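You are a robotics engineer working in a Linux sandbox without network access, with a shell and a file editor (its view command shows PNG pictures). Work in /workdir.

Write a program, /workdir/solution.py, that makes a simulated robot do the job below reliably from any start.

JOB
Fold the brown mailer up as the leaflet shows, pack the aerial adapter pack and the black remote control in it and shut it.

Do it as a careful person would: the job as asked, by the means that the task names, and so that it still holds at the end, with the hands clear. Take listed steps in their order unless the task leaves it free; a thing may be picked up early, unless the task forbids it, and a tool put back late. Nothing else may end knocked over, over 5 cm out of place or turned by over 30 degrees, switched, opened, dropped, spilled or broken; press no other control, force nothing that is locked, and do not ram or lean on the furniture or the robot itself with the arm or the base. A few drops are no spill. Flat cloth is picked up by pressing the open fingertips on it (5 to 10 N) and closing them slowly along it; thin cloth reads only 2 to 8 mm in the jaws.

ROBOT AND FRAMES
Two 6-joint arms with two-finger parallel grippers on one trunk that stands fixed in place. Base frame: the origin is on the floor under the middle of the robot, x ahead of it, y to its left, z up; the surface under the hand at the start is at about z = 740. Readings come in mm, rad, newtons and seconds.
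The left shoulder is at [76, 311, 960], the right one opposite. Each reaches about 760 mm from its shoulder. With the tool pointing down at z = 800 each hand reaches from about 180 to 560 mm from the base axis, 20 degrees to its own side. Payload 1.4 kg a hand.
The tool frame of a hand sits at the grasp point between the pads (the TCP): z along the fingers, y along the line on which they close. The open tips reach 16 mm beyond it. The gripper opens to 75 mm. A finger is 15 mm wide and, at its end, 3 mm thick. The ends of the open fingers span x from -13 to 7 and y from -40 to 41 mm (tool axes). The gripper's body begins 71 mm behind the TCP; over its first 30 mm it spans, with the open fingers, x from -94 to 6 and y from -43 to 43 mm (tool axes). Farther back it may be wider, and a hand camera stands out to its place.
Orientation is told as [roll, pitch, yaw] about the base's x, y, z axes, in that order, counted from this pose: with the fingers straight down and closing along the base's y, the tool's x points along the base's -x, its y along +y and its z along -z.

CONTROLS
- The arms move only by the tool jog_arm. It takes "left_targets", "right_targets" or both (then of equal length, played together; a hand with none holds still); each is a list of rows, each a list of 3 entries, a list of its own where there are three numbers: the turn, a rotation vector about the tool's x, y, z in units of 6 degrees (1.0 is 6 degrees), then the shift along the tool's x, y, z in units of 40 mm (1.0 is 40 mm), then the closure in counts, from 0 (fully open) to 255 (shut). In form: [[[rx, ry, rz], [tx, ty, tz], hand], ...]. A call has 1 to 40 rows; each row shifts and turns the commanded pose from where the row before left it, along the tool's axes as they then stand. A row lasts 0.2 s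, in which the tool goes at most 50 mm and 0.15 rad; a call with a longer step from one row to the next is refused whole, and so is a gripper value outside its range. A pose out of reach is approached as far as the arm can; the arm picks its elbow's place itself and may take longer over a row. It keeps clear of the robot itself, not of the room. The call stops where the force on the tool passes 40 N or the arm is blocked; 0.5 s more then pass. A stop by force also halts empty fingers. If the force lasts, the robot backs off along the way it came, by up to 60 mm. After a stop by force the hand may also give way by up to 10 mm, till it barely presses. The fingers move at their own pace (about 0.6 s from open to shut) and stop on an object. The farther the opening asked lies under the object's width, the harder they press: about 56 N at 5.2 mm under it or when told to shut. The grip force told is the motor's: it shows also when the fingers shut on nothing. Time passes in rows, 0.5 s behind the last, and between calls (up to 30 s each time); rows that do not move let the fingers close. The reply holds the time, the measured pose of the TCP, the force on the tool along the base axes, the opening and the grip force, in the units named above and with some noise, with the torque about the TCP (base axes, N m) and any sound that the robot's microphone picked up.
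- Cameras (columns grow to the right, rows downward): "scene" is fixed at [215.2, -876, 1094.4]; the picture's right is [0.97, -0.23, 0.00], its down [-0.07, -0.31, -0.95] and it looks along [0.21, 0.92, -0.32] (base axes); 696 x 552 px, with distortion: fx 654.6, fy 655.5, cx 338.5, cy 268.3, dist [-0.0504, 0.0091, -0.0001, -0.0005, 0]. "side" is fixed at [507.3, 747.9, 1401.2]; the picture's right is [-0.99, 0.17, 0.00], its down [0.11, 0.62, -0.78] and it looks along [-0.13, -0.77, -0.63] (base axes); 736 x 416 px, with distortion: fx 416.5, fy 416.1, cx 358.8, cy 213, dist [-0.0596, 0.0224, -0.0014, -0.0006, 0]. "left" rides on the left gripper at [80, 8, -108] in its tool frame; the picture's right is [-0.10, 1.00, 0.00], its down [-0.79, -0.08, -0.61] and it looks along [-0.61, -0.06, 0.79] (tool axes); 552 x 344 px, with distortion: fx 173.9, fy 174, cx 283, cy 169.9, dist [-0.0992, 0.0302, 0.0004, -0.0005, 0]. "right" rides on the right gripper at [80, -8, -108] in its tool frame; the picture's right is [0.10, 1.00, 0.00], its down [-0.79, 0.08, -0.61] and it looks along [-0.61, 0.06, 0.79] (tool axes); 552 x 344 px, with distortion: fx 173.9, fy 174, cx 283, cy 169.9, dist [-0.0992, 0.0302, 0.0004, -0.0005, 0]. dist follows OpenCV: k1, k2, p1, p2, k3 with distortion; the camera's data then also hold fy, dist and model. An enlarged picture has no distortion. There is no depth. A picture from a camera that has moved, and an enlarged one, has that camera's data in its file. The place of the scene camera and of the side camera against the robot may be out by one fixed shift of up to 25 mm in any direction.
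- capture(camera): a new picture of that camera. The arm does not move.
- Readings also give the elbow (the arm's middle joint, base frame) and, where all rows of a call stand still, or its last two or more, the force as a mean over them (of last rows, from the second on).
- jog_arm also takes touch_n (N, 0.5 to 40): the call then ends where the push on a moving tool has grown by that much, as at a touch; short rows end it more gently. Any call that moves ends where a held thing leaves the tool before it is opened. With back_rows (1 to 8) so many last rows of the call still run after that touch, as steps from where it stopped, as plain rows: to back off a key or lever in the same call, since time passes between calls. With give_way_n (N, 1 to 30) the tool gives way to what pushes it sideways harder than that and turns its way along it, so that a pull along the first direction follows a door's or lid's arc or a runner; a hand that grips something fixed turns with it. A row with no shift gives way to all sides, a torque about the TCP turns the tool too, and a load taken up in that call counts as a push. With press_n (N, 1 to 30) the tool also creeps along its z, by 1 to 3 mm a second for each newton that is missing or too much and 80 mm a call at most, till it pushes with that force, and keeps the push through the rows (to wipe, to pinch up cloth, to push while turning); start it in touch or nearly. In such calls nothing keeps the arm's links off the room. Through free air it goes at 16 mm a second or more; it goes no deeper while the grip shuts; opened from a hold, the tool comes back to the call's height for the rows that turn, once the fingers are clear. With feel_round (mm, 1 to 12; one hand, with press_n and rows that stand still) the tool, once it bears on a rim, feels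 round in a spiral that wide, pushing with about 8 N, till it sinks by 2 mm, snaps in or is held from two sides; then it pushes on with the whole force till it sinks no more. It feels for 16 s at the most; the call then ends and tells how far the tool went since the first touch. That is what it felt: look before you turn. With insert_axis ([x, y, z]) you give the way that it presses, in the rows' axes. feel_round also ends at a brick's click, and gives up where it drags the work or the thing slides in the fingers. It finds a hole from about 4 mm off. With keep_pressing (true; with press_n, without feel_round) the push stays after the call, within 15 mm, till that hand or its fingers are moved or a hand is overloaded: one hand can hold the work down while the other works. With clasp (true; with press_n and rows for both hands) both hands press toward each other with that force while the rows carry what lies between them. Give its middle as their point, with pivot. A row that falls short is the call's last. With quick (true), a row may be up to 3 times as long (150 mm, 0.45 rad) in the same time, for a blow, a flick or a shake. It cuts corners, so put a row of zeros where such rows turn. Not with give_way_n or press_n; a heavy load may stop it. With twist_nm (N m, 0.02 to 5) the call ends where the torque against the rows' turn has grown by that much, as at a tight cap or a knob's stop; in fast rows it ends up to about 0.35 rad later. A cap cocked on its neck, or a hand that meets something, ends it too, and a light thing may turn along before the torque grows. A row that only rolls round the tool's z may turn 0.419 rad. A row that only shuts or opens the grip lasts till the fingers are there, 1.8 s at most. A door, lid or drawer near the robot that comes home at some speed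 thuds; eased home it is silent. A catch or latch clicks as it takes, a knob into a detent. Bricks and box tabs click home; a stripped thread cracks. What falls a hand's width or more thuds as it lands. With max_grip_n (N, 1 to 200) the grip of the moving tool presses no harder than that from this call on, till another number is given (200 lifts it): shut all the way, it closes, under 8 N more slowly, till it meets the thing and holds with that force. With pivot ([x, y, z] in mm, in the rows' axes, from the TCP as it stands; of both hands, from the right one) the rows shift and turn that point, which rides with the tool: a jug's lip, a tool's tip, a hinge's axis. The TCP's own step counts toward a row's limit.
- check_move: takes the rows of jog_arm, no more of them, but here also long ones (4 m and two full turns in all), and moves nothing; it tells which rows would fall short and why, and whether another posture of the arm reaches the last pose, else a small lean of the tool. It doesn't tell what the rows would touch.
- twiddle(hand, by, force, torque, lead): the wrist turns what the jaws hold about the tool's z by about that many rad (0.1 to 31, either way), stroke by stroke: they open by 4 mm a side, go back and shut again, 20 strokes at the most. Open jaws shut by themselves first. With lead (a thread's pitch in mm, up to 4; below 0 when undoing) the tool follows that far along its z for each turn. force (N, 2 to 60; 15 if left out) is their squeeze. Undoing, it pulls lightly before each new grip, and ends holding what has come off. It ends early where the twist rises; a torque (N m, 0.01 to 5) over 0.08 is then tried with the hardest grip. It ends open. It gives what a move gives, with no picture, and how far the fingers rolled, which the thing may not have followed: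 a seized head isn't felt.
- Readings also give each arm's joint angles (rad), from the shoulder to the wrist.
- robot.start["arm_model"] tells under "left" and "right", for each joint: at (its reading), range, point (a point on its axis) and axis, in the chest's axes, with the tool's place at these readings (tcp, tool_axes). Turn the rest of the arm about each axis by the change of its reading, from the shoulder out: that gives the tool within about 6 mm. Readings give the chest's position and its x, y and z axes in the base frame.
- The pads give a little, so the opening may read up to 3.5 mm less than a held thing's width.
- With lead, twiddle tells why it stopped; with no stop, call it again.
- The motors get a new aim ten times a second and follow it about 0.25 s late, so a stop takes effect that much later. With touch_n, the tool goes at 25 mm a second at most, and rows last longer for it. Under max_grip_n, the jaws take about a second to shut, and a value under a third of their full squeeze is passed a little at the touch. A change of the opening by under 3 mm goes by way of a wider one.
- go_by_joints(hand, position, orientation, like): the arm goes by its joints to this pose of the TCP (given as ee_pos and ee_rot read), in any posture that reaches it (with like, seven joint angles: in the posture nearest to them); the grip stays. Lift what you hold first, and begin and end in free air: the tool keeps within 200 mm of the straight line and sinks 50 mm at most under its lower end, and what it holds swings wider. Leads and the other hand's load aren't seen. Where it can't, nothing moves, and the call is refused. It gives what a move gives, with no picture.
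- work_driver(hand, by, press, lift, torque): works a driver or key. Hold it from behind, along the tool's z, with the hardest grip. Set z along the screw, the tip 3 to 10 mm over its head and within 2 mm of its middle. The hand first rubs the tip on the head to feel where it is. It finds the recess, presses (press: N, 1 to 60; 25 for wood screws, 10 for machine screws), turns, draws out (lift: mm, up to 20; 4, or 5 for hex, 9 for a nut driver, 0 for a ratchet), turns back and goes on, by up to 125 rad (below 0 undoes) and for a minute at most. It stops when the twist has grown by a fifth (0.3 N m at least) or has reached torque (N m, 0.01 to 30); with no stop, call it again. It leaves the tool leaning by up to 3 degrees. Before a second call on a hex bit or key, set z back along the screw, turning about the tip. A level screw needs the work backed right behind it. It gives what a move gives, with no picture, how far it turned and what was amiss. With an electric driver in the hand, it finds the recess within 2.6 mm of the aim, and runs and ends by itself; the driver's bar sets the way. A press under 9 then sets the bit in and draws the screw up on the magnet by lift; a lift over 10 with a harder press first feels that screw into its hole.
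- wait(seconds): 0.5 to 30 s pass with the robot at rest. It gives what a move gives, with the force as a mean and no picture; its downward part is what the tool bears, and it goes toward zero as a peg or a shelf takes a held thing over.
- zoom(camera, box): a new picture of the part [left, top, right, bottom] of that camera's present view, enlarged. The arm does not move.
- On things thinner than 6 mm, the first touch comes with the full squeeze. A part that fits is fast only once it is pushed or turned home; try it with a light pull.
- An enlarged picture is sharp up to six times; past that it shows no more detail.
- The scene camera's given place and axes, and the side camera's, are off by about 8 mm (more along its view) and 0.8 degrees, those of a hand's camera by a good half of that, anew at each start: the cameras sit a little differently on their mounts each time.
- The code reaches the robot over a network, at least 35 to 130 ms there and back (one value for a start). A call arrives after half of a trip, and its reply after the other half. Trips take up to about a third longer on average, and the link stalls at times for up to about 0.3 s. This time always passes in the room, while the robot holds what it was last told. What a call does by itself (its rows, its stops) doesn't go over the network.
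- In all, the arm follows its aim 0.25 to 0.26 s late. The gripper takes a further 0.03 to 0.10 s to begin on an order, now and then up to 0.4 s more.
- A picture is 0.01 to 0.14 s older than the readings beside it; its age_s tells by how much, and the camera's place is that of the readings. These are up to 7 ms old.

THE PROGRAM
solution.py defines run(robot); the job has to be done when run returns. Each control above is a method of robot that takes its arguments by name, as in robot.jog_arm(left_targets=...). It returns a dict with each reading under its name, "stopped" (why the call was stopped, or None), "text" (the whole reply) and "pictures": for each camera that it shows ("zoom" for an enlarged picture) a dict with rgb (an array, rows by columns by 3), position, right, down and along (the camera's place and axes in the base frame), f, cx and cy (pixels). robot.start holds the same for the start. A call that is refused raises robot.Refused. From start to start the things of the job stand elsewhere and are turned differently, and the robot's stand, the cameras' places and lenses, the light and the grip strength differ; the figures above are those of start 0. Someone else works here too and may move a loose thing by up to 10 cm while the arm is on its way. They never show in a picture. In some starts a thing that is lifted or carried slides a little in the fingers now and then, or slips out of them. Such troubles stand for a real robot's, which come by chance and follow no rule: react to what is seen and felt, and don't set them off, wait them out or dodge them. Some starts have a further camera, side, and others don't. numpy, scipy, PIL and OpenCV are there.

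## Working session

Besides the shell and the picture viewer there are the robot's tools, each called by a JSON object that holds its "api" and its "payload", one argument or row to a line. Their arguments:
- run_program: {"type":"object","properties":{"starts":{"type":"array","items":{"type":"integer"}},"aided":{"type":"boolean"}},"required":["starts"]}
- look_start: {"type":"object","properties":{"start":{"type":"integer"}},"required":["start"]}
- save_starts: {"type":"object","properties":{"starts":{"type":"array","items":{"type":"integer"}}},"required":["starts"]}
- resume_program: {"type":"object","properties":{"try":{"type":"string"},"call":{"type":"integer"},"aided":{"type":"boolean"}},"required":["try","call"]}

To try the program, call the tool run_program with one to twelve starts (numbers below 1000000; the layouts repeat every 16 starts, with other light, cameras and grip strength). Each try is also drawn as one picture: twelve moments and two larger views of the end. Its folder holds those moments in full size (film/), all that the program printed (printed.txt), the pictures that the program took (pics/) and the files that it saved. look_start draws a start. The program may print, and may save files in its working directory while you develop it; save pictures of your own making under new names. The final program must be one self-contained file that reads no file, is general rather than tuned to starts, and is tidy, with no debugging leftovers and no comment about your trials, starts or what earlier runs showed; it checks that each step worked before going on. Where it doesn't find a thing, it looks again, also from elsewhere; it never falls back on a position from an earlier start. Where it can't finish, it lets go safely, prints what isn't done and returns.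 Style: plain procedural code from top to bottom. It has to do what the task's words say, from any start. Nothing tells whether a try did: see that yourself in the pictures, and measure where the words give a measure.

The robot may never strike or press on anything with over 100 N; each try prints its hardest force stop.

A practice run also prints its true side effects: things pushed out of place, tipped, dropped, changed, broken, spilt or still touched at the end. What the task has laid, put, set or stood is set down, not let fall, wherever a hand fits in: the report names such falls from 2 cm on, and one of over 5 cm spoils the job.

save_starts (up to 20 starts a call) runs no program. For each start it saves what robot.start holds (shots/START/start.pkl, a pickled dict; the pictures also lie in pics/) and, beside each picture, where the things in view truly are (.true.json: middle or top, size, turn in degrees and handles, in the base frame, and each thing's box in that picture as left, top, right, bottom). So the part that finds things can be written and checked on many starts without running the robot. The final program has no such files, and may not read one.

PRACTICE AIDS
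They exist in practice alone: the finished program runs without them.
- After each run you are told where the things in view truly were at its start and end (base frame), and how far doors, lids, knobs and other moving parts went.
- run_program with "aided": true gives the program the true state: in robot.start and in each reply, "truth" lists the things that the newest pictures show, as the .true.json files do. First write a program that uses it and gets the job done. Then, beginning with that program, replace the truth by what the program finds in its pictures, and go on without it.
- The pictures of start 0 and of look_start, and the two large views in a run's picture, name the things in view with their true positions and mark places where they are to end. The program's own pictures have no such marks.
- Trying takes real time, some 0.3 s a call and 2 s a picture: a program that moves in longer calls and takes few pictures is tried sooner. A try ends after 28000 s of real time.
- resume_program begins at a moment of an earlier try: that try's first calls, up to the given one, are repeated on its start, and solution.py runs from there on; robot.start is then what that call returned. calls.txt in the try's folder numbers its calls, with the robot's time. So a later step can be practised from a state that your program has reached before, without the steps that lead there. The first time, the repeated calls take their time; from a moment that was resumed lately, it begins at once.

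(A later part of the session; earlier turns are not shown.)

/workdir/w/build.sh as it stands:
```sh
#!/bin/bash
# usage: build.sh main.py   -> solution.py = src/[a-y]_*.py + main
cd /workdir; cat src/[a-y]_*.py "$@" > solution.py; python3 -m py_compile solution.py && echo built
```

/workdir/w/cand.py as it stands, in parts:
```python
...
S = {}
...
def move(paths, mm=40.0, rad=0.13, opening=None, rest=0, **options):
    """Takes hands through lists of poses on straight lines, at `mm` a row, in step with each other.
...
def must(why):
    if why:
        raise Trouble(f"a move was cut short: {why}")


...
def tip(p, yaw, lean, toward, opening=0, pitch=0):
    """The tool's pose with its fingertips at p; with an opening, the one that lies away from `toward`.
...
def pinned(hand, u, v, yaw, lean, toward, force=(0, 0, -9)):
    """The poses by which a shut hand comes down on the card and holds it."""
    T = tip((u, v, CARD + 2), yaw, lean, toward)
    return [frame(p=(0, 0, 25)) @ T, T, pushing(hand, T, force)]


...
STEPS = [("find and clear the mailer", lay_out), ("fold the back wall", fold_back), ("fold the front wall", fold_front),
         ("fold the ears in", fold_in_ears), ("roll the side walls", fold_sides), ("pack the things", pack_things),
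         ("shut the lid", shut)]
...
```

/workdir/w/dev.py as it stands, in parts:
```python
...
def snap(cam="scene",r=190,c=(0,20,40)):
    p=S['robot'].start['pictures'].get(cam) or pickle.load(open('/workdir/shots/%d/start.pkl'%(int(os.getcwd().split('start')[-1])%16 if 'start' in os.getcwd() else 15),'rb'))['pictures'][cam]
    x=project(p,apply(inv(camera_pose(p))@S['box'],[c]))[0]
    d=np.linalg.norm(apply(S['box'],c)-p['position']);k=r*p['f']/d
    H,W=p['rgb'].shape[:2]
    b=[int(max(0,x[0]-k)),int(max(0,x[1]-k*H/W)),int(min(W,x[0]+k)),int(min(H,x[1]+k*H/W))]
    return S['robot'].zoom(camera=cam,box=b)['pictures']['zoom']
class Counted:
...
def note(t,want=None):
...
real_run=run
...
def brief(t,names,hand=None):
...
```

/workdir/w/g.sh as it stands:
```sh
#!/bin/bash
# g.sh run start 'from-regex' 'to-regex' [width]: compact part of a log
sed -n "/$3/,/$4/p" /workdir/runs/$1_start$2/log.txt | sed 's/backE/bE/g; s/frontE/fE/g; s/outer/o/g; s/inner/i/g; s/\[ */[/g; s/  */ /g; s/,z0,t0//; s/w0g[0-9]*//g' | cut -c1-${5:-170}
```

{"api": "run_program", "payload": {
  "starts": [96,104,97],
  "aided": true
}}

```text
start 96: the program ran to its end; ended at 139 s after 67 calls; force stops 0; side effects: none; picture: runs/089_start96/film.png
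truly, at the start (base frame, mm): brown mailer middle [388.0, 44.0, 741.0], turned 121.0 degrees; aerial adapter pack middle [436.0, -421.0, 750.0], turned 39.0 degrees; brown mailer inside top [385.0, 42.0, 743.0], turned 121.0 degrees; black remote control middle [423.0, 341.0, 749.0], turned -9.0 degrees; brown mailer left lid wing middle [292.0, -136.0, 741.0], turned to 0.0 degrees (shut 90.0, open 0.0); brown mailer left back ear middle [373.0, -99.0, 741.0], turned to 0.0 degrees (shut 90.0, open 0.0); brown mailer lid middle [238.0, -45.0, 741.0], turned to -0.0 degrees (shut 90.0, open 0.0); brown mailer back wall middle [313.0, -1.0, 741.0], turned to -0.0 degrees (shut 90.0, open 0.0); brown mailer left outer wall middle [452.0, -63.0, 741.0], turned to -0.0 degrees (shut 90.0, open 0.0); brown mailer tuck flap middle [167.0, -88.0, 741.0], turned to -0.0 degrees (shut 90.0, open 0.0); brown mailer left wall top middle [470.0, -93.0, 741.0], turned to 0.0 degrees (shut 90.0, open 0.0); brown mailer left inner wall middle [488.0, -123.0, 741.0], turned to 0.0 degrees (shut 90.0, open 0.0); brown mailer right lid wing middle [184.0, 45.0, 741.0], turned to 0.0 degrees (shut 90.0, open 0.0); brown mailer right back ear middle [255.0, 98.0, 741.0], turned to 0.0 degrees (shut 90.0, open 0.0); brown mailer left front ear middle [522.0, -10.0, 741.0], turned to -0.0 degrees (shut 90.0, open 0.0); brown mailer front wall middle [464.0, 89.0, 741.0], turned to 0.0 degrees (shut 90.0, open 0.0)
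truly, at the end (base frame, mm): brown mailer middle [370.0, 83.0, 741.0], turned -180.0 degrees; aerial adapter pack middle [403.0, -423.0, 750.0], turned 1.0 degrees; brown mailer inside top [370.0, 79.0, 743.0], turned -180.0 degrees; black remote control middle [399.0, 425.0, 749.0], turned -90.0 degrees; brown mailer front wall middle [370.0, 171.0, 742.0], turned to 0.1 degrees (shut 90.0, open 0.0); brown mailer tuck flap middle [370.0, 15.0, 942.0], turned to 0.7 degrees (shut 90.0, open 0.0); brown mailer lid middle [370.0, 21.0, 859.0], turned to -2.9 degrees (shut 90.0, open 0.0); brown mailer left front ear middle [485.0, 170.0, 742.0], turned to 0.4 degrees (shut 90.0, open 0.0); brown mailer left lid wing middle [476.0, 22.0, 860.0], turned to 0.1 degrees (shut 90.0, open 0.0); brown mailer right front ear middle [255.0, 169.0, 742.0], turned to 0.0 degrees (shut 90.0, open 0.0); brown mailer right lid wing middle [265.0, 21.0, 860.0], turned to 1.0 degrees (shut 90.0, open 0.0); brown mailer back wall middle [370.0, 26.0, 773.0], turned to 88.6 degrees (shut 90.0, open 0.0); brown mailer left outer wall middle [495.0, 84.0, 742.0], turned to 0.0 degrees (shut 90.0, open 0.0); brown mailer right outer wall middle [245.0, 83.0, 742.0], turned to 0.0 degrees (shut 90.0, open 0.0); brown mailer left wall top middle [530.0, 84.0, 742.0], turned to -0.0 degrees (shut 90.0, open 0.0); brown mailer left back ear middle [481.0, 12.0, 771.0], turned to -35.9 degrees (shut 90.0, open 0.0)
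truly, parts that move: brown mailer left lid wing turns from 90 (shut) to 0 (open) degrees: 0 at the start, 0 to 0.1 on the way, 0.1 at the end; brown mailer left back ear turns from 90 (shut) to 0 (open) degrees: 0 at the start, -72.6 to 0.2 on the way, -35.9 at the end; brown mailer lid turns from 90 (shut) to 0 (open) degrees: -0 at the start, -23.4 to 33.4 on the way, -2.9 at the end; brown mailer back wall turns from 90 (shut) to 0 (open) degrees: -0 at the start, -0 to 159.5 on the way, 88.6 at the end; brown mailer left outer wall turns from 90 (shut) to 0 (open) degrees: -0 at the start, -0 to 0.1 on the way, 0 at the end; brown mailer tuck flap turns from 90 (shut) to 0 (open) degrees: -0 at the start, -0 to 0.7 on the way, 0.7 at the end; brown mailer left wall top turns from 90 (shut) to 0 (open) degrees: 0 at the start, 0 to 0 on the way, -0 at the end; brown mailer left inner wall turns from 90 (shut) to 0 (open) degrees: 0 at the start, 0 to 0 on the way, 0 at the end
The mailer is folded, packed and shut.

start 104: the program ran to its end; ended at 125 s after 64 calls; force stops 0; side effects: none; picture: runs/089_start104/film.png
truly, at the start (base frame, mm): brown mailer middle [386.0, -33.0, 741.0], turned 15.0 degrees; aerial adapter pack middle [444.0, -325.0, 750.0], turned -4.0 degrees; brown mailer inside top [385.0, -30.0, 743.0], turned 15.0 degrees; black remote control middle [373.0, 340.0, 749.0], turned -91.0 degrees; brown mailer lid middle [340.0, 135.0, 741.0], turned to -0.0 degrees (shut 90.0, open 0.0); brown mailer back wall middle [363.0, 52.0, 741.0], turned to -0.0 degrees (shut 90.0, open 0.0); brown mailer left lid wing middle [238.0, 107.0, 741.0], turned to 0.0 degrees (shut 90.0, open 0.0); brown mailer left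 back ear middle [252.0, 20.0, 741.0], turned to 0.0 degrees (shut 90.0, open 0.0); brown mailer tuck flap middle [318.0, 215.0, 741.0], turned to -0.0 degrees (shut 90.0, open 0.0); brown mailer right lid wing middle [441.0, 163.0, 741.0], turned to 0.0 degrees (shut 90.0, open 0.0); brown mailer right back ear middle [474.0, 81.0, 741.0], turned to 0.0 degrees (shut 90.0, open 0.0); brown mailer left outer wall middle [265.0, -66.0, 741.0], turned to -0.0 degrees (shut 90.0, open 0.0); brown mailer left wall top middle [232.0, -76.0, 741.0], turned to 0.0 degrees (shut 90.0, open 0.0); brown mailer left inner wall middle [199.0, -85.0, 741.0], turned to 0.0 degrees (shut 90.0, open 0.0); brown mailer left front ear middle [298.0, -147.0, 741.0], turned to -0.0 degrees (shut 90.0, open 0.0); brown mailer right outer wall middle [506.0, 0.0, 741.0], turned to -0.0 degrees (shut 90.0, open 0.0)
truly, at the end (base frame, mm): brown mailer middle [403.0, -88.0, 741.0], turned -3.0 degrees; aerial adapter pack middle [400.0, -426.0, 750.0], turned 0.0 degrees; brown mailer inside top [404.0, -84.0, 743.0], turned -3.0 degrees; black remote control middle [404.0, 422.0, 749.0], turned -90.0 degrees; brown mailer front wall middle [399.0, -175.0, 742.0], turned to 0.0 degrees (shut 90.0, open 0.0); brown mailer tuck flap middle [407.0, -19.0, 942.0], turned to 0.7 degrees (shut 90.0, open 0.0); brown mailer lid middle [407.0, -26.0, 859.0], turned to -3.6 degrees (shut 90.0, open 0.0); brown mailer left front ear middle [284.0, -168.0, 742.0], turned to 0.0 degrees (shut 90.0, open 0.0); brown mailer left lid wing middle [302.0, -20.0, 860.0], turned to 1.0 degrees (shut 90.0, open 0.0); brown mailer right front ear middle [514.0, -181.0, 742.0], turned to 0.2 degrees (shut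 90.0, open 0.0); brown mailer right lid wing middle [512.0, -31.0, 860.0], turned to 0.1 degrees (shut 90.0, open 0.0); brown mailer back wall middle [407.0, -31.0, 773.0], turned to 88.9 degrees (shut 90.0, open 0.0); brown mailer left outer wall middle [279.0, -81.0, 742.0], turned to 0.0 degrees (shut 90.0, open 0.0); brown mailer right outer wall middle [528.0, -95.0, 742.0], turned to 0.0 degrees (shut 90.0, open 0.0); brown mailer left wall top middle [244.0, -79.0, 742.0], turned to 0.0 degrees (shut 90.0, open 0.0); brown mailer left back ear middle [298.0, -10.0, 771.0], turned to -36.7 degrees (shut 90.0, open 0.0)
truly, parts that move: brown mailer lid turns from 90 (shut) to 0 (open) degrees: -0 at the start, -23.9 to 33.5 on the way, -3.6 at the end; brown mailer back wall turns from 90 (shut) to 0 (open) degrees: -0 at the start, -0 to 159.7 on the way, 88.9 at the end; brown mailer left lid wing turns from 90 (shut) to 0 (open) degrees: 0 at the start, 0 to 5 on the way, 1 at the end; brown mailer left back ear turns from 90 (shut) to 0 (open) degrees: 0 at the start, -73 to 0.2 on the way, -36.7 at the end; brown mailer tuck flap turns from 90 (shut) to 0 (open) degrees: -0 at the start, -0 to 0.7 on the way, 0.7 at the end; brown mailer right lid wing turns from 90 (shut) to 0 (open) degrees: 0 at the start, 0 to 0.1 on the way, 0.1 at the end; brown mailer right back ear turns from 90 (shut) to 0 (open) degrees: 0 at the start, -73 to 0.1 on the way, -36.7 at the end; brown mailer left outer wall turns from 90 (shut) to 0 (open) degrees: -0 at the start, -0 to -0 on the way, 0 at the end
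The mailer is folded, packed and shut.

start 97: the program ran to its end; ended at 178 s after 80 calls; force stops 0; side effects: none; picture: runs/089_start97/film.png
truly, at the start (base frame, mm): brown mailer middle [410.0, -27.0, 741.0], turned -64.0 degrees; aerial adapter pack middle [354.0, -286.0, 750.0], turned -69.0 degrees; brown mailer inside top [413.0, -25.0, 743.0], turned -64.0 degrees; black remote control middle [441.0, 231.0, 749.0], turned 148.0 degrees; brown mailer left front ear middle [282.0, 40.0, 741.0], turned to -0.0 degrees (shut 90.0, open 0.0); brown mailer left wall top middle [341.0, 118.0, 741.0], turned to 0.0 degrees (shut 90.0, open 0.0); brown mailer left outer wall middle [356.0, 86.0, 741.0], turned to -0.0 degrees (shut 90.0, open 0.0); brown mailer left inner wall middle [326.0, 149.0, 741.0], turned to 0.0 degrees (shut 90.0, open 0.0); brown mailer front wall middle [330.0, -64.0, 741.0], turned to 0.0 degrees (shut 90.0, open 0.0); brown mailer left back ear middle [438.0, 115.0, 741.0], turned to 0.0 degrees (shut 90.0, open 0.0); brown mailer back wall middle [489.0, 11.0, 741.0], turned to -0.0 degrees (shut 90.0, open 0.0); brown mailer left lid wing middle [522.0, 144.0, 741.0], turned to 0.0 degrees (shut 90.0, open 0.0); brown mailer right front ear middle [381.0, -168.0, 741.0], turned to -0.0 degrees (shut 90.0, open 0.0); brown mailer right outer wall middle [463.0, -139.0, 741.0], turned to -0.0 degrees (shut 90.0, open 0.0); brown mailer lid middle [567.0, 49.0, 741.0], turned to -0.0 degrees (shut 90.0, open 0.0); brown mailer right back ear middle [537.0, -93.0, 741.0], turned to 0.0 degrees (shut 90.0, open 0.0)
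truly, at the end (base frame, mm): brown mailer middle [410.0, -81.0, 741.0], turned 1.0 degrees; aerial adapter pack middle [401.0, -425.0, 750.0], turned -1.0 degrees; brown mailer inside top [409.0, -77.0, 743.0], turned 1.0 degrees; black remote control middle [403.0, 426.0, 749.0], turned 90.0 degrees; brown mailer front wall middle [411.0, -169.0, 742.0], turned to 0.1 degrees (shut 90.0, open 0.0); brown mailer tuck flap middle [408.0, -21.0, 942.0], turned to 0.7 degrees (shut 90.0, open 0.0); brown mailer lid middle [408.0, -22.0, 859.0], turned to 1.9 degrees (shut 90.0, open 0.0); brown mailer left front ear middle [296.0, -170.0, 742.0], turned to 1.0 degrees (shut 90.0, open 0.0); brown mailer left lid wing middle [303.0, -24.0, 860.0], turned to 1.0 degrees (shut 90.0, open 0.0); brown mailer right front ear middle [526.0, -165.0, 742.0], turned to 0.4 degrees (shut 90.0, open 0.0); brown mailer right lid wing middle [514.0, -20.0, 860.0], turned to 0.3 degrees (shut 90.0, open 0.0); brown mailer back wall middle [408.0, -23.0, 773.0], turned to 87.7 degrees (shut 90.0, open 0.0); brown mailer left outer wall middle [285.0, -84.0, 742.0], turned to 0.0 degrees (shut 90.0, open 0.0); brown mailer left wall top middle [250.0, -84.0, 742.0], turned to 0.4 degrees (shut 90.0, open 0.0); brown mailer left back ear middle [294.0, -18.0, 771.0], turned to -17.6 degrees (shut 90.0, open 0.0); brown mailer right outer wall middle [535.0, -78.0, 742.0], turned to 0.0 degrees (shut 90.0, open 0.0)
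truly, parts that move: brown mailer left front ear turns from 90 (shut) to 0 (open) degrees: -0 at the start, -0 to 1.1 on the way, 1 at the end; brown mailer left wall top turns from 90 (shut) to 0 (open) degrees: 0 at the start, 0 to 0.4 on the way, 0.4 at the end; brown mailer left outer wall turns from 90 (shut) to 0 (open) degrees: -0 at the start, -0 to 0.1 on the way, 0 at the end; brown mailer left inner wall turns from 90 (shut) to 0 (open) degrees: 0 at the start, 0 to 0 on the way, -0 at the end; brown mailer front wall turns from 90 (shut) to 0 (open) degrees: 0 at the start, 0 to 0.1 on the way, 0.1 at the end; brown mailer left back ear turns from 90 (shut) to 0 (open) degrees: 0 at the start, -38.1 to 0.2 on the way, -17.6 at the end; brown mailer back wall turns from 90 (shut) to 0 (open) degrees: -0 at the start, -0 to 149.7 on the way, 87.7 at the end; brown mailer left lid wing turns from 90 (shut) to 0 (open) degrees: 0 at the start, 0 to 5.6 on the way, 1 at the end
The mailer is folded, packed and shut.
```

```bash
cd /workdir && ls runs/088_start104/film; for s in 96 104 97; do w/g.sh 089 $s 'MARK placed' 'MARK fold_back' 170; echo; done; python3 - <<'EOF'
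from PIL import Image
import glob
fs=sorted(glob.glob('runs/088_start96/film/*.png'))[-2:]+sorted(glob.glob('runs/088_start104/film/*.png'))[-2:]
ims=[Image.open(f).convert('RGB') for f in fs];print(fs)
w,h=ims[0].size
M=Image.new('RGB',(2*w,2*h))
for i,im in enumerate(ims): M.paste(im,((i%2)*w,(i//2)*h))
M.save('w/m.png')
EOF
```

```text
00_0s.png
01_8s.png
02_23s.png
03_34s.png
04_39s.png
05_54s.png
06_60s.png
07_80s.png
08_88s.png
09_96s.png
10_109s.png
11_111s.png
MARK placed call 51
push t=100 L[60 87 -3]F[-1 0 25] R[84 185 3]F[4 9 3]w63g5 off-0,-0,1,z1,t0 
up t=103 R[84 169 44]F[7 13 4]w63g6 off0,-2,1,z1,t0 lid=33 wing+=6
held t=112 L[19 -30 -3]F[-1 1 21] R[-2 306 12]F[1 -1 1] off0,-2,1 lid=9
under t=120 R[-2 95 46]F[1 5 5] off0,-2,1 back=49 lid=12 wing+=1
at 120 t=123 R[-1 32 48]F[0 2 2] off0,-2,1 back=116 lid=14
at 136 t=124 R[0 25 32]F[-1 2 5] off0,-2,1 back=135
over t=129 R[6 19 8]F[-1 3 25] off0,-2,1 back=160 bE+=-73 bE-=-73 lid=-23
back t=136 L[3 -100 81]F[-1 -1 -1] R[2 134 60]F[0 -1 -1] off0,-2,1 back=89 bE+=-36 bE-=-36 lid=-3
SEEN fold_back drift0,-2,1 at 369,83,-180 err1,0,-0.2 sh0.92 back=89>90 lid=-3>-4
MARK fold_back call 67

MARK placed call 48
push t=87 L[-83 183 4]F[-4 10 5]w63g5 R[-60 90 -3]F[2 -3 26] off0,0,-0,z1,t0 
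up t=89 L[-84 168 44]F[-7 13 3]w63g6 off0,0,-0,z1,t0 lid=34 wing-=5
held t=98 L[2 306 13]F[1 0 0] R[-18 -29 -2]F[1 0 24] off-1,-0,-0 lid=9
under t=106 L[2 97 45]F[-2 5 3] off0,0,-0 back=47 lid=12 wing-=1
at 120 t=110 L[0 31 49]F[-2 2 3] off0,0,-0 back=117
at 136 t=111 L[0 23 34]F[1 2 6] off0,0,-0 back=135 lid=14
over t=116 L[-5 15 13]F[2 2 24] off0,0,-0 back=160 bE+=-73 bE-=-73 lid=-24
back t=122 L[-1 134 60]F[1 1 -1] R[-2 -99 80]F[0 0 -1] off-1,-0,-0 back=89 bE+=-37 bE-=-37 lid=-4
SEEN fold_back drift-1,-0,-0 at 403,-86,-3 err-1,-1,0.1 sh0.90 back=89>89 lid=-4>-4
MARK fold_back call 64

MARK placed call 54
push t=109 L[-83 184 4]F[-5 10 2]w63g5 R[-62 89 -2]F[1 -2 26] off0,0,-1,z1,t0 
up t=112 L[-84 169 44]F[-8 14 5]w63g6 off0,0,-1,z1,t0 lid=33 wing-=6
held t=121 L[2 307 13]F[0 0 0] R[-20 -28 -2]F[2 -2 26] off0,0,-1 lid=9
under t=129 L[3 97 44]F[-1 5 2] off0,0,-1 back=45 lid=12 wing-=1
at 120 t=132 L[1 35 47]F[0 2 2] off0,0,-1 back=114 lid=13
at 136 t=133 L[-1 28 30]F[0 0 4] off0,0,-1 back=133
over t=139 L[-8 27 11]F[0 4 27] off0,0,-1 back=148 bE+=-30 bE-=-30 lid=-4
back t=145 L[-3 137 59]F[1 0 0] R[-1 -100 79]F[-2 1 0] off0,0,-1 back=84 bE+=-13 bE-=-13 lid=5
SEEN fold_back drift0,0,-1 at 410,-81,1 err-2,-1,0.6 sh0.75 back=84>85 lid=5>4
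held t=155 L[0 291 57]F[-1 -1 1] R[-18 -29 -2]F[0 -1 23] off2,1,-1 
under t=159 L[0 78 53]F[-1 0 -1] off2,1,-1 
at 120 t=162 L[-3 35 44]F[0 1 1] off2,1,-1 back=117
at 136 t=163 L[-4 29 26]F[3 0 3] off2,1,-1 back=139 lid=7
over t=168 L[-11 30 10]F[0 4 28] off2,1,-1 back=150 bE+=-38 bE-=-38 lid=-7
back t=175 L[-2 136 60]F[1 -1 0] R[-3 -99 78]F[-1 2 -1] off2,1,-1 back=88 bE+=-18 bE-=-18 lid=2
SEEN fold_back drift2,1,-1 at 410,-81,1 err-1,-1,0.5 sh0.78 back=88>88 lid=2>1
MARK fold_back call 80

['runs/088_start96/film/10_111s.png', 'runs/088_start96/film/11_124s.png', 'runs/088_start104/film/10_109s.png', 'runs/088_start104/film/11_111s.png']
```

View /workdir/w/m.png

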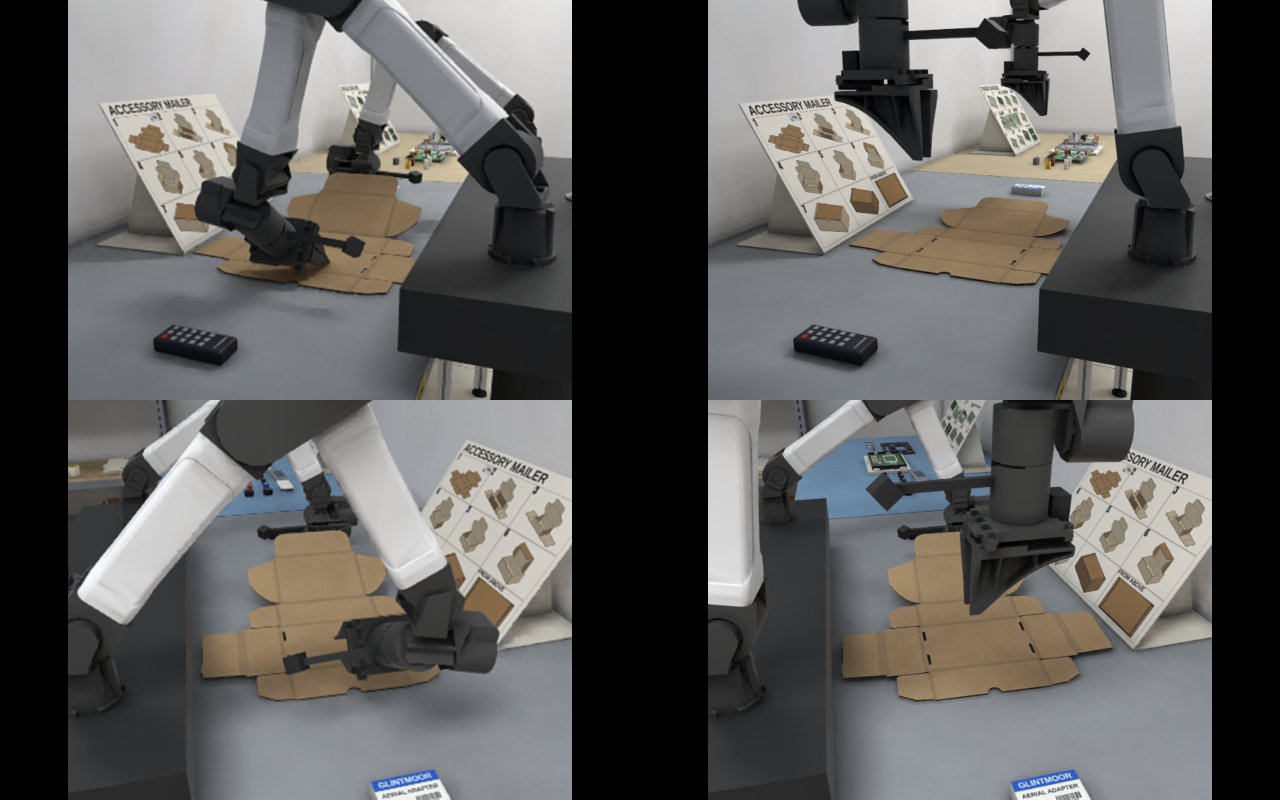

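```bash
cd /workdir && python3 - <<'EOF'
from PIL import Image
fs=['runs/088_start96/film/09_104s.png','runs/088_start96/film/10_111s.png','runs/088_start104/film/09_96s.png','runs/088_start104/film/10_109s.png']
ims=[Image.open(f).convert('RGB').crop((170,110,490,320)).resize((800,525),Image.LANCZOS) for f in fs]
w,h=ims[0].size
M=Image.new('RGB',(2*w,2*h))
for i,im in enumerate(ims): M.paste(im,((i%2)*w,(i//2)*h))
M.save('w/m.png')
EOF
grep -h -B2 -A3 "row 28" runs/084_start25/log.txt runs/086_start19/log.txt | cut -c1-200; grep -h "stop:" runs/0[5-8]*/log.txt | grep "40 N" | cut -c1-60 | sort | uniq -c
```

```text
MARK lay_out call 40
blank t=65 L[-156 185 144]F[-1 0 -1]w75g0 R[36 -20 146]F[-1 -1 -1]w75g0 off-5,4,-0,z0,t0  vs wanted -49,-19,-43
   stop: stopped in row 28 (left hand): the force on the tool passed its limit at 40 N (the readings are from after the clicks 0
EXC Trouble('a move was cut short: stopped in row 28 (left hand): the force on the tool passed its limit at 40 N (the readings are from after the stop); the commanded pose is now the measured one') ['
fail t=76 L[-214 177  3]F[0 1 0]w0g0 R[162 57  4]F[1 1 0]w0g40 off22,44,41,z1,t0 
MARK end call 56
--
dragged 13 t=73 L[151 -13 32]F[0 -1 -2]w0g36 R[-103 196  31]F[0 1 0]w0g38 off-10,-14,1,z1,t0 
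blank t=75 L[132 -76 144]F[2 0 0]w75g0 R[-26 152 145]F[1 0 0]w75g0 off3,-4,-1,z1,t0  vs wanted -56,82,-35
   stop: stopped in row 28 (right hand): the force on the tool passed its limit at 40 N (the readings are from after th clicks 0
dragged 25 t=86 L[65 -92 42]F[1 0 0]w0g40 R[-95 251 38]F[2 1 -1]w0g0 off-14,4,-1,z1,t0 
blank t=88 L[22 -68 145]F[2 -1 -1]w75g0 R[20 214 140]F[-1 -1 -1]w75g0 off-0,-6,-0,z1,t0  vs wanted -14,10,-1
dragged 25 t=98 L[-43 -91 30]F[1 1 0]w0g41 R[-59 257 29]F[2 0 0]w0g41 off0,-5,0,z0,t0 
      1    stop: stopped in row 28 (left hand): the force on the too
      1    stop: stopped in row 28 (right hand): the force on the to
      1    stop: stopped in row 5 (right hand): the force on the too
```

View /workdir/w/m.png

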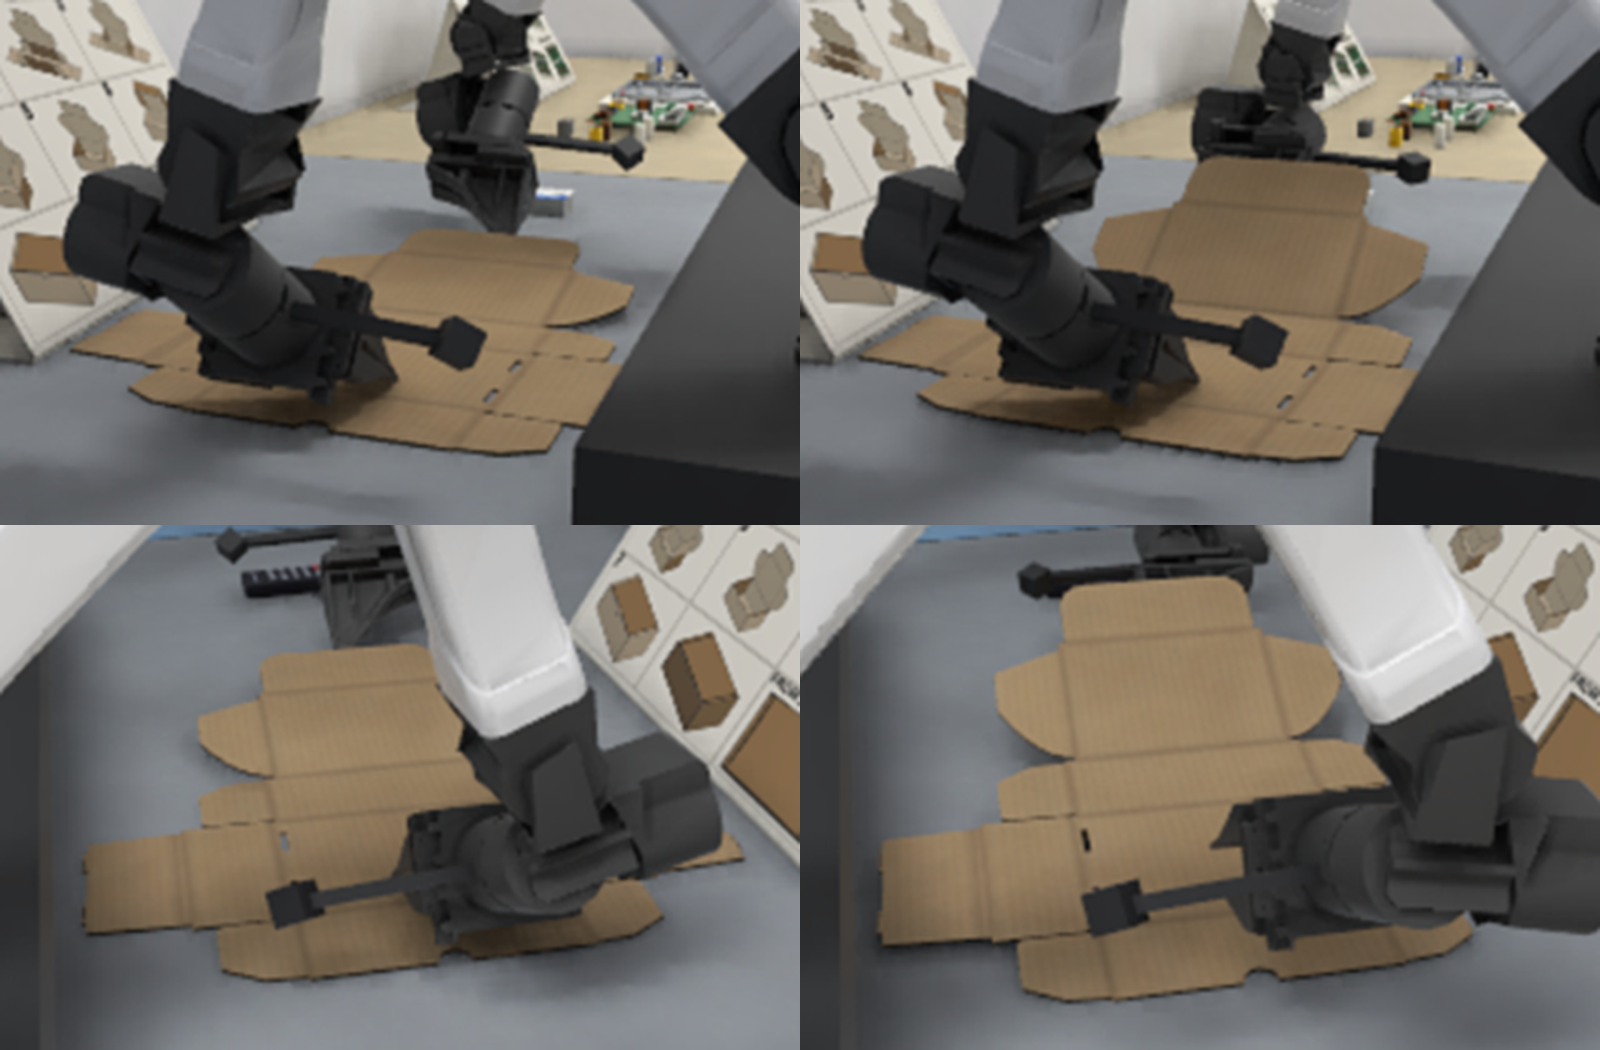

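```bash
cd /workdir && grep -n "tuck\b\|\"tuck\"\|\"lid\"" src/a_geom.py src/c_vision.py | cut -c1-220; cat > w/f3.py <<'EOF'
def fold_back_wall(folder, holder, angle):
    hold = pinned(holder, -15, -26, 0, 55, 90, (0, 1, -22))
    start = [tip((0, 320, 70), 0, 30, -90), tip((0, 320, 40), 0, 55, -90), tip((0, 305, 10), 0, 55, -90)]
    under = [(272, 10, 55), (252, 36, 72), (232,55,77),(212, 74, 82), (202,70,82),(192,67,82),(182,63,82),(172, 60, 82),(162,54,82), (152, 48, 82), (144, 44, 80)]
    must(move({holder: hold, folder: start}, mm=20, opening={holder: 0, folder: 0})); note("held")
    for v,w,lean in under:
        move({folder: [tip((0, v, w), 0, lean, -90)]}, mm=14); brief(f"u{v}",('back','lid','tuck'))
        if v in (212,192,172,152):
            for cam in ('scene','side'):
                if cam in S['robot'].start['pictures']: snap(cam,110,(0,220,80))
    raise RuntimeError('end')
def main(robot):
    del STEPS[2:]
    real_run(Counted(robot))
EOF
w/build.sh w/dev.py w/f3.py
```

```text
src/a_geom.py:93:    tuck = [(77.2, 229), (77.2, 263.5), (75.2, 272.4), (70.3, 279.2), (63.3, 283.7), (55, 285.3)]
src/a_geom.py:98:        "lid": ("back", (0, 119.4), (1, 0), mirrored([(82, 119.4), (82, 229)])),
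src/a_geom.py:99:        "tuck": ("lid", (0, 229), (1, 0), mirrored(tuck)),
src/a_geom.py:118:        panels["wing" + tag] = ("lid", (s * 82.0, 0), axis, side(wing))
built
```

{"api": "run_program", "payload": {
  "starts": [104,96],
  "aided": true
}}

```text
start 104: the program ran to its end; ended at 107 s after 75 calls; force stops 0; side effects: kit box is still touched; kit box lid is still touched; picture: runs/090_start104/film.png
truly, at the start (base frame, mm): brown mailer middle [386.0, -33.0, 741.0], turned 15.0 degrees; aerial adapter pack middle [444.0, -325.0, 750.0], turned -4.0 degrees; brown mailer inside top [385.0, -30.0, 743.0], turned 15.0 degrees; black remote control middle [373.0, 340.0, 749.0], turned -91.0 degrees; brown mailer lid middle [340.0, 135.0, 741.0], turned to -0.0 degrees (shut 90.0, open 0.0); brown mailer back wall middle [363.0, 52.0, 741.0], turned to -0.0 degrees (shut 90.0, open 0.0); brown mailer left lid wing middle [238.0, 107.0, 741.0], turned to 0.0 degrees (shut 90.0, open 0.0); brown mailer left back ear middle [252.0, 20.0, 741.0], turned to 0.0 degrees (shut 90.0, open 0.0); brown mailer tuck flap middle [318.0, 215.0, 741.0], turned to -0.0 degrees (shut 90.0, open 0.0); brown mailer right lid wing middle [441.0, 163.0, 741.0], turned to 0.0 degrees (shut 90.0, open 0.0); brown mailer right back ear middle [474.0, 81.0, 741.0], turned to 0.0 degrees (shut 90.0, open 0.0); brown mailer left outer wall middle [265.0, -66.0, 741.0], turned to -0.0 degrees (shut 90.0, open 0.0); brown mailer left wall top middle [232.0, -76.0, 741.0], turned to 0.0 degrees (shut 90.0, open 0.0); brown mailer left inner wall middle [199.0, -85.0, 741.0], turned to 0.0 degrees (shut 90.0, open 0.0); brown mailer left front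 ear middle [298.0, -147.0, 741.0], turned to -0.0 degrees (shut 90.0, open 0.0); brown mailer right outer wall middle [506.0, 0.0, 741.0], turned to -0.0 degrees (shut 90.0, open 0.0)
truly, at the end (base frame, mm): brown mailer middle [404.0, -89.0, 741.0], turned -3.0 degrees; aerial adapter pack middle [400.0, -427.0, 750.0], turned 0.0 degrees; brown mailer inside top [404.0, -85.0, 743.0], turned -3.0 degrees; black remote control middle [404.0, 423.0, 749.0], turned -89.0 degrees; brown mailer lid middle [411.0, 71.0, 789.0], turned to 31.7 degrees (shut 90.0, open 0.0); brown mailer front wall middle [400.0, -176.0, 742.0], turned to 0.1 degrees (shut 90.0, open 0.0); brown mailer tuck flap middle [414.0, 132.0, 844.0], turned to 1.0 degrees (shut 90.0, open 0.0); brown mailer back wall middle [408.0, -1.0, 747.0], turned to 9.9 degrees (shut 90.0, open 0.0); brown mailer right lid wing middle [516.0, 66.0, 789.0], turned to 0.1 degrees (shut 90.0, open 0.0); brown mailer left lid wing middle [306.0, 76.0, 789.0], turned to 1.1 degrees (shut 90.0, open 0.0); brown mailer left front ear middle [285.0, -170.0, 742.0], turned to 0.0 degrees (shut 90.0, open 0.0); brown mailer left outer wall middle [279.0, -83.0, 742.0], turned to 0.0 degrees (shut 90.0, open 0.0); brown mailer right front ear middle [514.0, -181.0, 742.0], turned to 0.2 degrees (shut 90.0, open 0.0); brown mailer right back ear middle [523.0, -8.0, 747.0], turned to 0.1 degrees (shut 90.0, open 0.0); brown mailer right outer wall middle [528.0, -95.0, 742.0], turned to 0.0 degrees (shut 90.0, open 0.0); brown mailer left back ear middle [293.0, 3.0, 747.0], turned to 0.2 degrees (shut 90.0, open 0.0)
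truly, parts that move: brown mailer lid turns from 90 (shut) to 0 (open) degrees: -0 at the start, -0 to 45.6 on the way, 31.7 at the end; brown mailer back wall turns from 90 (shut) to 0 (open) degrees: -0 at the start, -0 to 9.9 on the way, 9.9 at the end; brown mailer left lid wing turns from 90 (shut) to 0 (open) degrees: 0 at the start, 0 to 6.9 on the way, 1.1 at the end; brown mailer left back ear turns from 90 (shut) to 0 (open) degrees: 0 at the start, 0 to 0.2 on the way, 0.2 at the end; brown mailer tuck flap turns from 90 (shut) to 0 (open) degrees: -0 at the start, -0 to 1.5 on the way, 1 at the end; brown mailer right lid wing turns from 90 (shut) to 0 (open) degrees: 0 at the start, 0 to 0.1 on the way, 0.1 at the end; brown mailer right back ear turns from 90 (shut) to 0 (open) degrees: 0 at the start, 0 to 0.1 on the way, 0.1 at the end; brown mailer left outer wall turns from 90 (shut) to 0 (open) degrees: -0 at the start, -0 to -0 on the way, 0 at the end

start 96: the program ran to its end; ended at 116 s after 76 calls; force stops 0; side effects: kit box is still touched; kit box lid is still touched; picture: runs/090_start96/film.png
truly, at the start (base frame, mm): brown mailer middle [388.0, 44.0, 741.0], turned 121.0 degrees; aerial adapter pack middle [436.0, -421.0, 750.0], turned 39.0 degrees; brown mailer inside top [385.0, 42.0, 743.0], turned 121.0 degrees; black remote control middle [423.0, 341.0, 749.0], turned -9.0 degrees; brown mailer left lid wing middle [292.0, -136.0, 741.0], turned to 0.0 degrees (shut 90.0, open 0.0); brown mailer left back ear middle [373.0, -99.0, 741.0], turned to 0.0 degrees (shut 90.0, open 0.0); brown mailer lid middle [238.0, -45.0, 741.0], turned to -0.0 degrees (shut 90.0, open 0.0); brown mailer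 back wall middle [313.0, -1.0, 741.0], turned to -0.0 degrees (shut 90.0, open 0.0); brown mailer left outer wall middle [452.0, -63.0, 741.0], turned to -0.0 degrees (shut 90.0, open 0.0); brown mailer tuck flap middle [167.0, -88.0, 741.0], turned to -0.0 degrees (shut 90.0, open 0.0); brown mailer left wall top middle [470.0, -93.0, 741.0], turned to 0.0 degrees (shut 90.0, open 0.0); brown mailer left inner wall middle [488.0, -123.0, 741.0], turned to 0.0 degrees (shut 90.0, open 0.0); brown mailer right lid wing middle [184.0, 45.0, 741.0], turned to 0.0 degrees (shut 90.0, open 0.0); brown mailer right back ear middle [255.0, 98.0, 741.0], turned to 0.0 degrees (shut 90.0, open 0.0); brown mailer left front ear middle [522.0, -10.0, 741.0], turned to -0.0 degrees (shut 90.0, open 0.0); brown mailer front wall middle [464.0, 89.0, 741.0], turned to 0.0 degrees (shut 90.0, open 0.0)
truly, at the end (base frame, mm): brown mailer middle [377.0, 78.0, 741.0], turned 179.0 degrees; aerial adapter pack middle [403.0, -423.0, 750.0], turned 1.0 degrees; brown mailer inside top [377.0, 74.0, 743.0], turned 179.0 degrees; black remote control middle [400.0, 425.0, 749.0], turned -89.0 degrees; brown mailer lid middle [374.0, -81.0, 789.0], turned to 33.9 degrees (shut 90.0, open 0.0); brown mailer front wall middle [378.0, 165.0, 742.0], turned to 0.1 degrees (shut 90.0, open 0.0); brown mailer tuck flap middle [373.0, -141.0, 846.0], turned to 1.0 degrees (shut 90.0, open 0.0); brown mailer back wall middle [375.0, -10.0, 747.0], turned to 9.2 degrees (shut 90.0, open 0.0); brown mailer right lid wing middle [269.0, -79.0, 790.0], turned to 1.0 degrees (shut 90.0, open 0.0); brown mailer left lid wing middle [479.0, -83.0, 789.0], turned to 0.1 degrees (shut 90.0, open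 0.0); brown mailer right front ear middle [264.0, 166.0, 742.0], turned to 0.0 degrees (shut 90.0, open 0.0); brown mailer right outer wall middle [252.0, 80.0, 742.0], turned to 0.0 degrees (shut 90.0, open 0.0); brown mailer left front ear middle [493.0, 162.0, 742.0], turned to 0.5 degrees (shut 90.0, open 0.0); brown mailer right back ear middle [260.0, -6.0, 746.0], turned to 0.3 degrees (shut 90.0, open 0.0); brown mailer left back ear middle [490.0, -11.0, 746.0], turned to 0.3 degrees (shut 90.0, open 0.0); brown mailer left outer wall middle [502.0, 75.0, 742.0], turned to 0.0 degrees (shut 90.0, open 0.0)
truly, parts that move: brown mailer left lid wing turns from 90 (shut) to 0 (open) degrees: 0 at the start, 0 to 0.1 on the way, 0.1 at the end; brown mailer left back ear turns from 90 (shut) to 0 (open) degrees: 0 at the start, 0 to 0.3 on the way, 0.3 at the end; brown mailer lid turns from 90 (shut) to 0 (open) degrees: -0 at the start, -0 to 48.9 on the way, 33.9 at the end; brown mailer back wall turns from 90 (shut) to 0 (open) degrees: -0 at the start, -0 to 9.5 on the way, 9.2 at the end; brown mailer left outer wall turns from 90 (shut) to 0 (open) degrees: -0 at the start, -0 to -0 on the way, 0 at the end; brown mailer tuck flap turns from 90 (shut) to 0 (open) degrees: -0 at the start, -0 to 1.5 on the way, 1 at the end; brown mailer left wall top turns from 90 (shut) to 0 (open) degrees: 0 at the start, 0 to 0 on the way, -0 at the end; brown mailer left inner wall turns from 90 (shut) to 0 (open) degrees: 0 at the start, 0 to 0 on the way, 0 at the end
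```

```bash
cd /workdir && for s in 104 96; do w/g.sh 090 $s '^held' 'EXC' 170; done; ls runs/090_start104/pics | grep zoom.png | tail -9; python3 - <<'EOF'
from PIL import Image
import glob
fs=sorted(glob.glob('runs/090_start104/pics/*zoom*.png'))
fs=fs[-9:-1] if len(fs)>=9 else fs[-5:-1]
print(fs)
ims=[Image.open(f).convert('RGB').resize((480,340)) for f in fs]
M=Image.new('RGB',(480*4,340*2))
for i,im in enumerate(ims): M.paste(im,((i//2)*480,(i%2)*340) if len(ims)>4 else (i*480,0))
M.save('w/m.png')
EOF
```

```text
held t=97 L[2 307 12]F[0 -1 0] R[-18 -30 -2]F[-1 0 24] off-1,-0,0 lid=9
u272 back=-0 lid=9 tuck=0 L[0 274 8]F[1 1 0]w0 R[-18 -29 -2]F[1 0 23]w0 off-1,-1,0,t0
u252 back=2 lid=15 tuck=0 L[2 254 36]F[2 4 -2]w0 R[-18 -29 -2]F[1 -1 23]w0 off-1,-1,0,t0
u232 back=5 lid=18 tuck=1 L[0 235 51]F[1 1 -1]w0 R[-18 -29 -2]F[0 0 23]w0 off-1,-1,0,t0
u212 back=9 lid=22 tuck=2 L[1 216 68]F[3 3 -2]w0 R[-18 -30 -2]F[0 1 23]w0 off-1,-1,0,t0
u202 back=8 lid=25 tuck=1 L[1 209 67]F[-3 0 1]w0 R[-18 -30 -2]F[0 1 24]w0 off-1,-1,0,t0
u192 back=5 lid=33 tuck=1 L[1 204 70]F[-1 6 2]w0 R[-18 -29 -2]F[0 -1 23]w0 off0,-1,-1,t0
u182 back=-0 lid=46 tuck=1 L[2 194 76]F[-1 6 2]w0 R[-18 -30 -2]F[0 0 23]w0 off0,-2,-1,t0
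u172 back=9 lid=34 tuck=1 L[2 175 62]F[0 1 -1]w0 R[-18 -30 -2]F[0 0 22]w0 off0,-2,-1,t0
u162 back=9 lid=33 tuck=1 L[3 166 53]F[-1 0 2]w0 R[-18 -30 -2]F[-1 0 24]w0 off0,-2,-1,t0
u152 back=10 lid=32 tuck=1 L[5 157 47]F[0 2 0]w0 R[-18 -30 -2]F[0 1 24]w0 off0,-2,-1,t0
u144 back=10 lid=32 tuck=1 L[3 150 40]F[-1 1 -2]w0 R[-18 -30 -2]F[1 0 23]w0 off0,-2,-1,t0
EXC RuntimeError('end') ['run:step(); stage(step.__name__)', 'fold_back:fold_back_wall(folder, holder, found["back"])', "fold_back_wall:raise RuntimeError('end')"]
held t=105 L[17 -28 -3]F[-1 0 22] R[-1 307 11]F[0 1 2] off-0,0,1 lid=9
u272 back=-0 lid=9 tuck=0 L[17 -28 -3]F[-2 2 22]w0 R[1 274 8]F[0 1 -1]w0 off-1,-1,1,t0
u252 back=2 lid=15 tuck=0 L[17 -28 -3]F[-3 0 21]w0 R[2 253 36]F[0 1 -1]w0 off-1,-1,1,t0
u232 back=5 lid=18 tuck=1 L[17 -28 -3]F[-2 1 20]w0 R[3 235 51]F[0 1 -1]w0 off-1,-1,1,t0
u212 back=9 lid=22 tuck=2 L[17 -28 -3]F[-2 1 21]w0 R[3 215 69]F[2 -1 1]w0 off-1,-1,1,t0
u202 back=6 lid=28 tuck=1 L[17 -28 -3]F[-1 1 21]w0 R[1 208 68]F[0 5 1]w0 off-1,-1,1,t0
u192 back=4 lid=38 tuck=1 L[17 -28 -3]F[-2 0 21]w0 R[0 198 76]F[1 6 1]w0 off-1,-1,1,t0
u182 back=-0 lid=49 tuck=1 L[17 -28 -3]F[-2 0 21]w0 R[-1 189 80]F[1 6 4]w0 off-1,-2,1,t0
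u172 back=8 lid=36 tuck=1 L[17 -28 -3]F[-2 0 21]w0 R[0 173 59]F[-1 2 0]w0 off-1,-2,1,t0
u162 back=8 lid=36 tuck=1 L[17 -28 -3]F[-2 1 20]w0 R[-3 164 53]F[0 2 0]w0 off-1,-2,1,t0
u152 back=10 lid=35 tuck=1 L[17 -28 -3]F[-2 1 20]w0 R[-2 155 46]F[0 1 -1]w0 off-1,-2,1,t0
u144 back=9 lid=34 tuck=1 L[17 -28 -3]F[-2 0 20]w0 R[0 149 38]F[-1 2 -2]w0 off-1,-2,1,t0
EXC RuntimeError('end') ['run:step(); stage(step.__name__)', 'fold_back:fold_back_wall(folder, holder, found["back"])', "fold_back_wall:raise RuntimeError('end')"]
072_zoom.png
073_zoom.png
077_zoom.png
078_zoom.png
081_zoom.png
082_zoom.png
085_zoom.png
086_zoom.png
088_zoom.png
['runs/090_start104/pics/072_zoom.png', 'runs/090_start104/pics/073_zoom.png', 'runs/090_start104/pics/077_zoom.png', 'runs/090_start104/pics/078_zoom.png', 'runs/090_start104/pics/081_zoom.png', 'runs/090_start104/pics/082_zoom.png', 'runs/090_start104/pics/085_zoom.png', 'runs/090_start104/pics/086_zoom.png']
```

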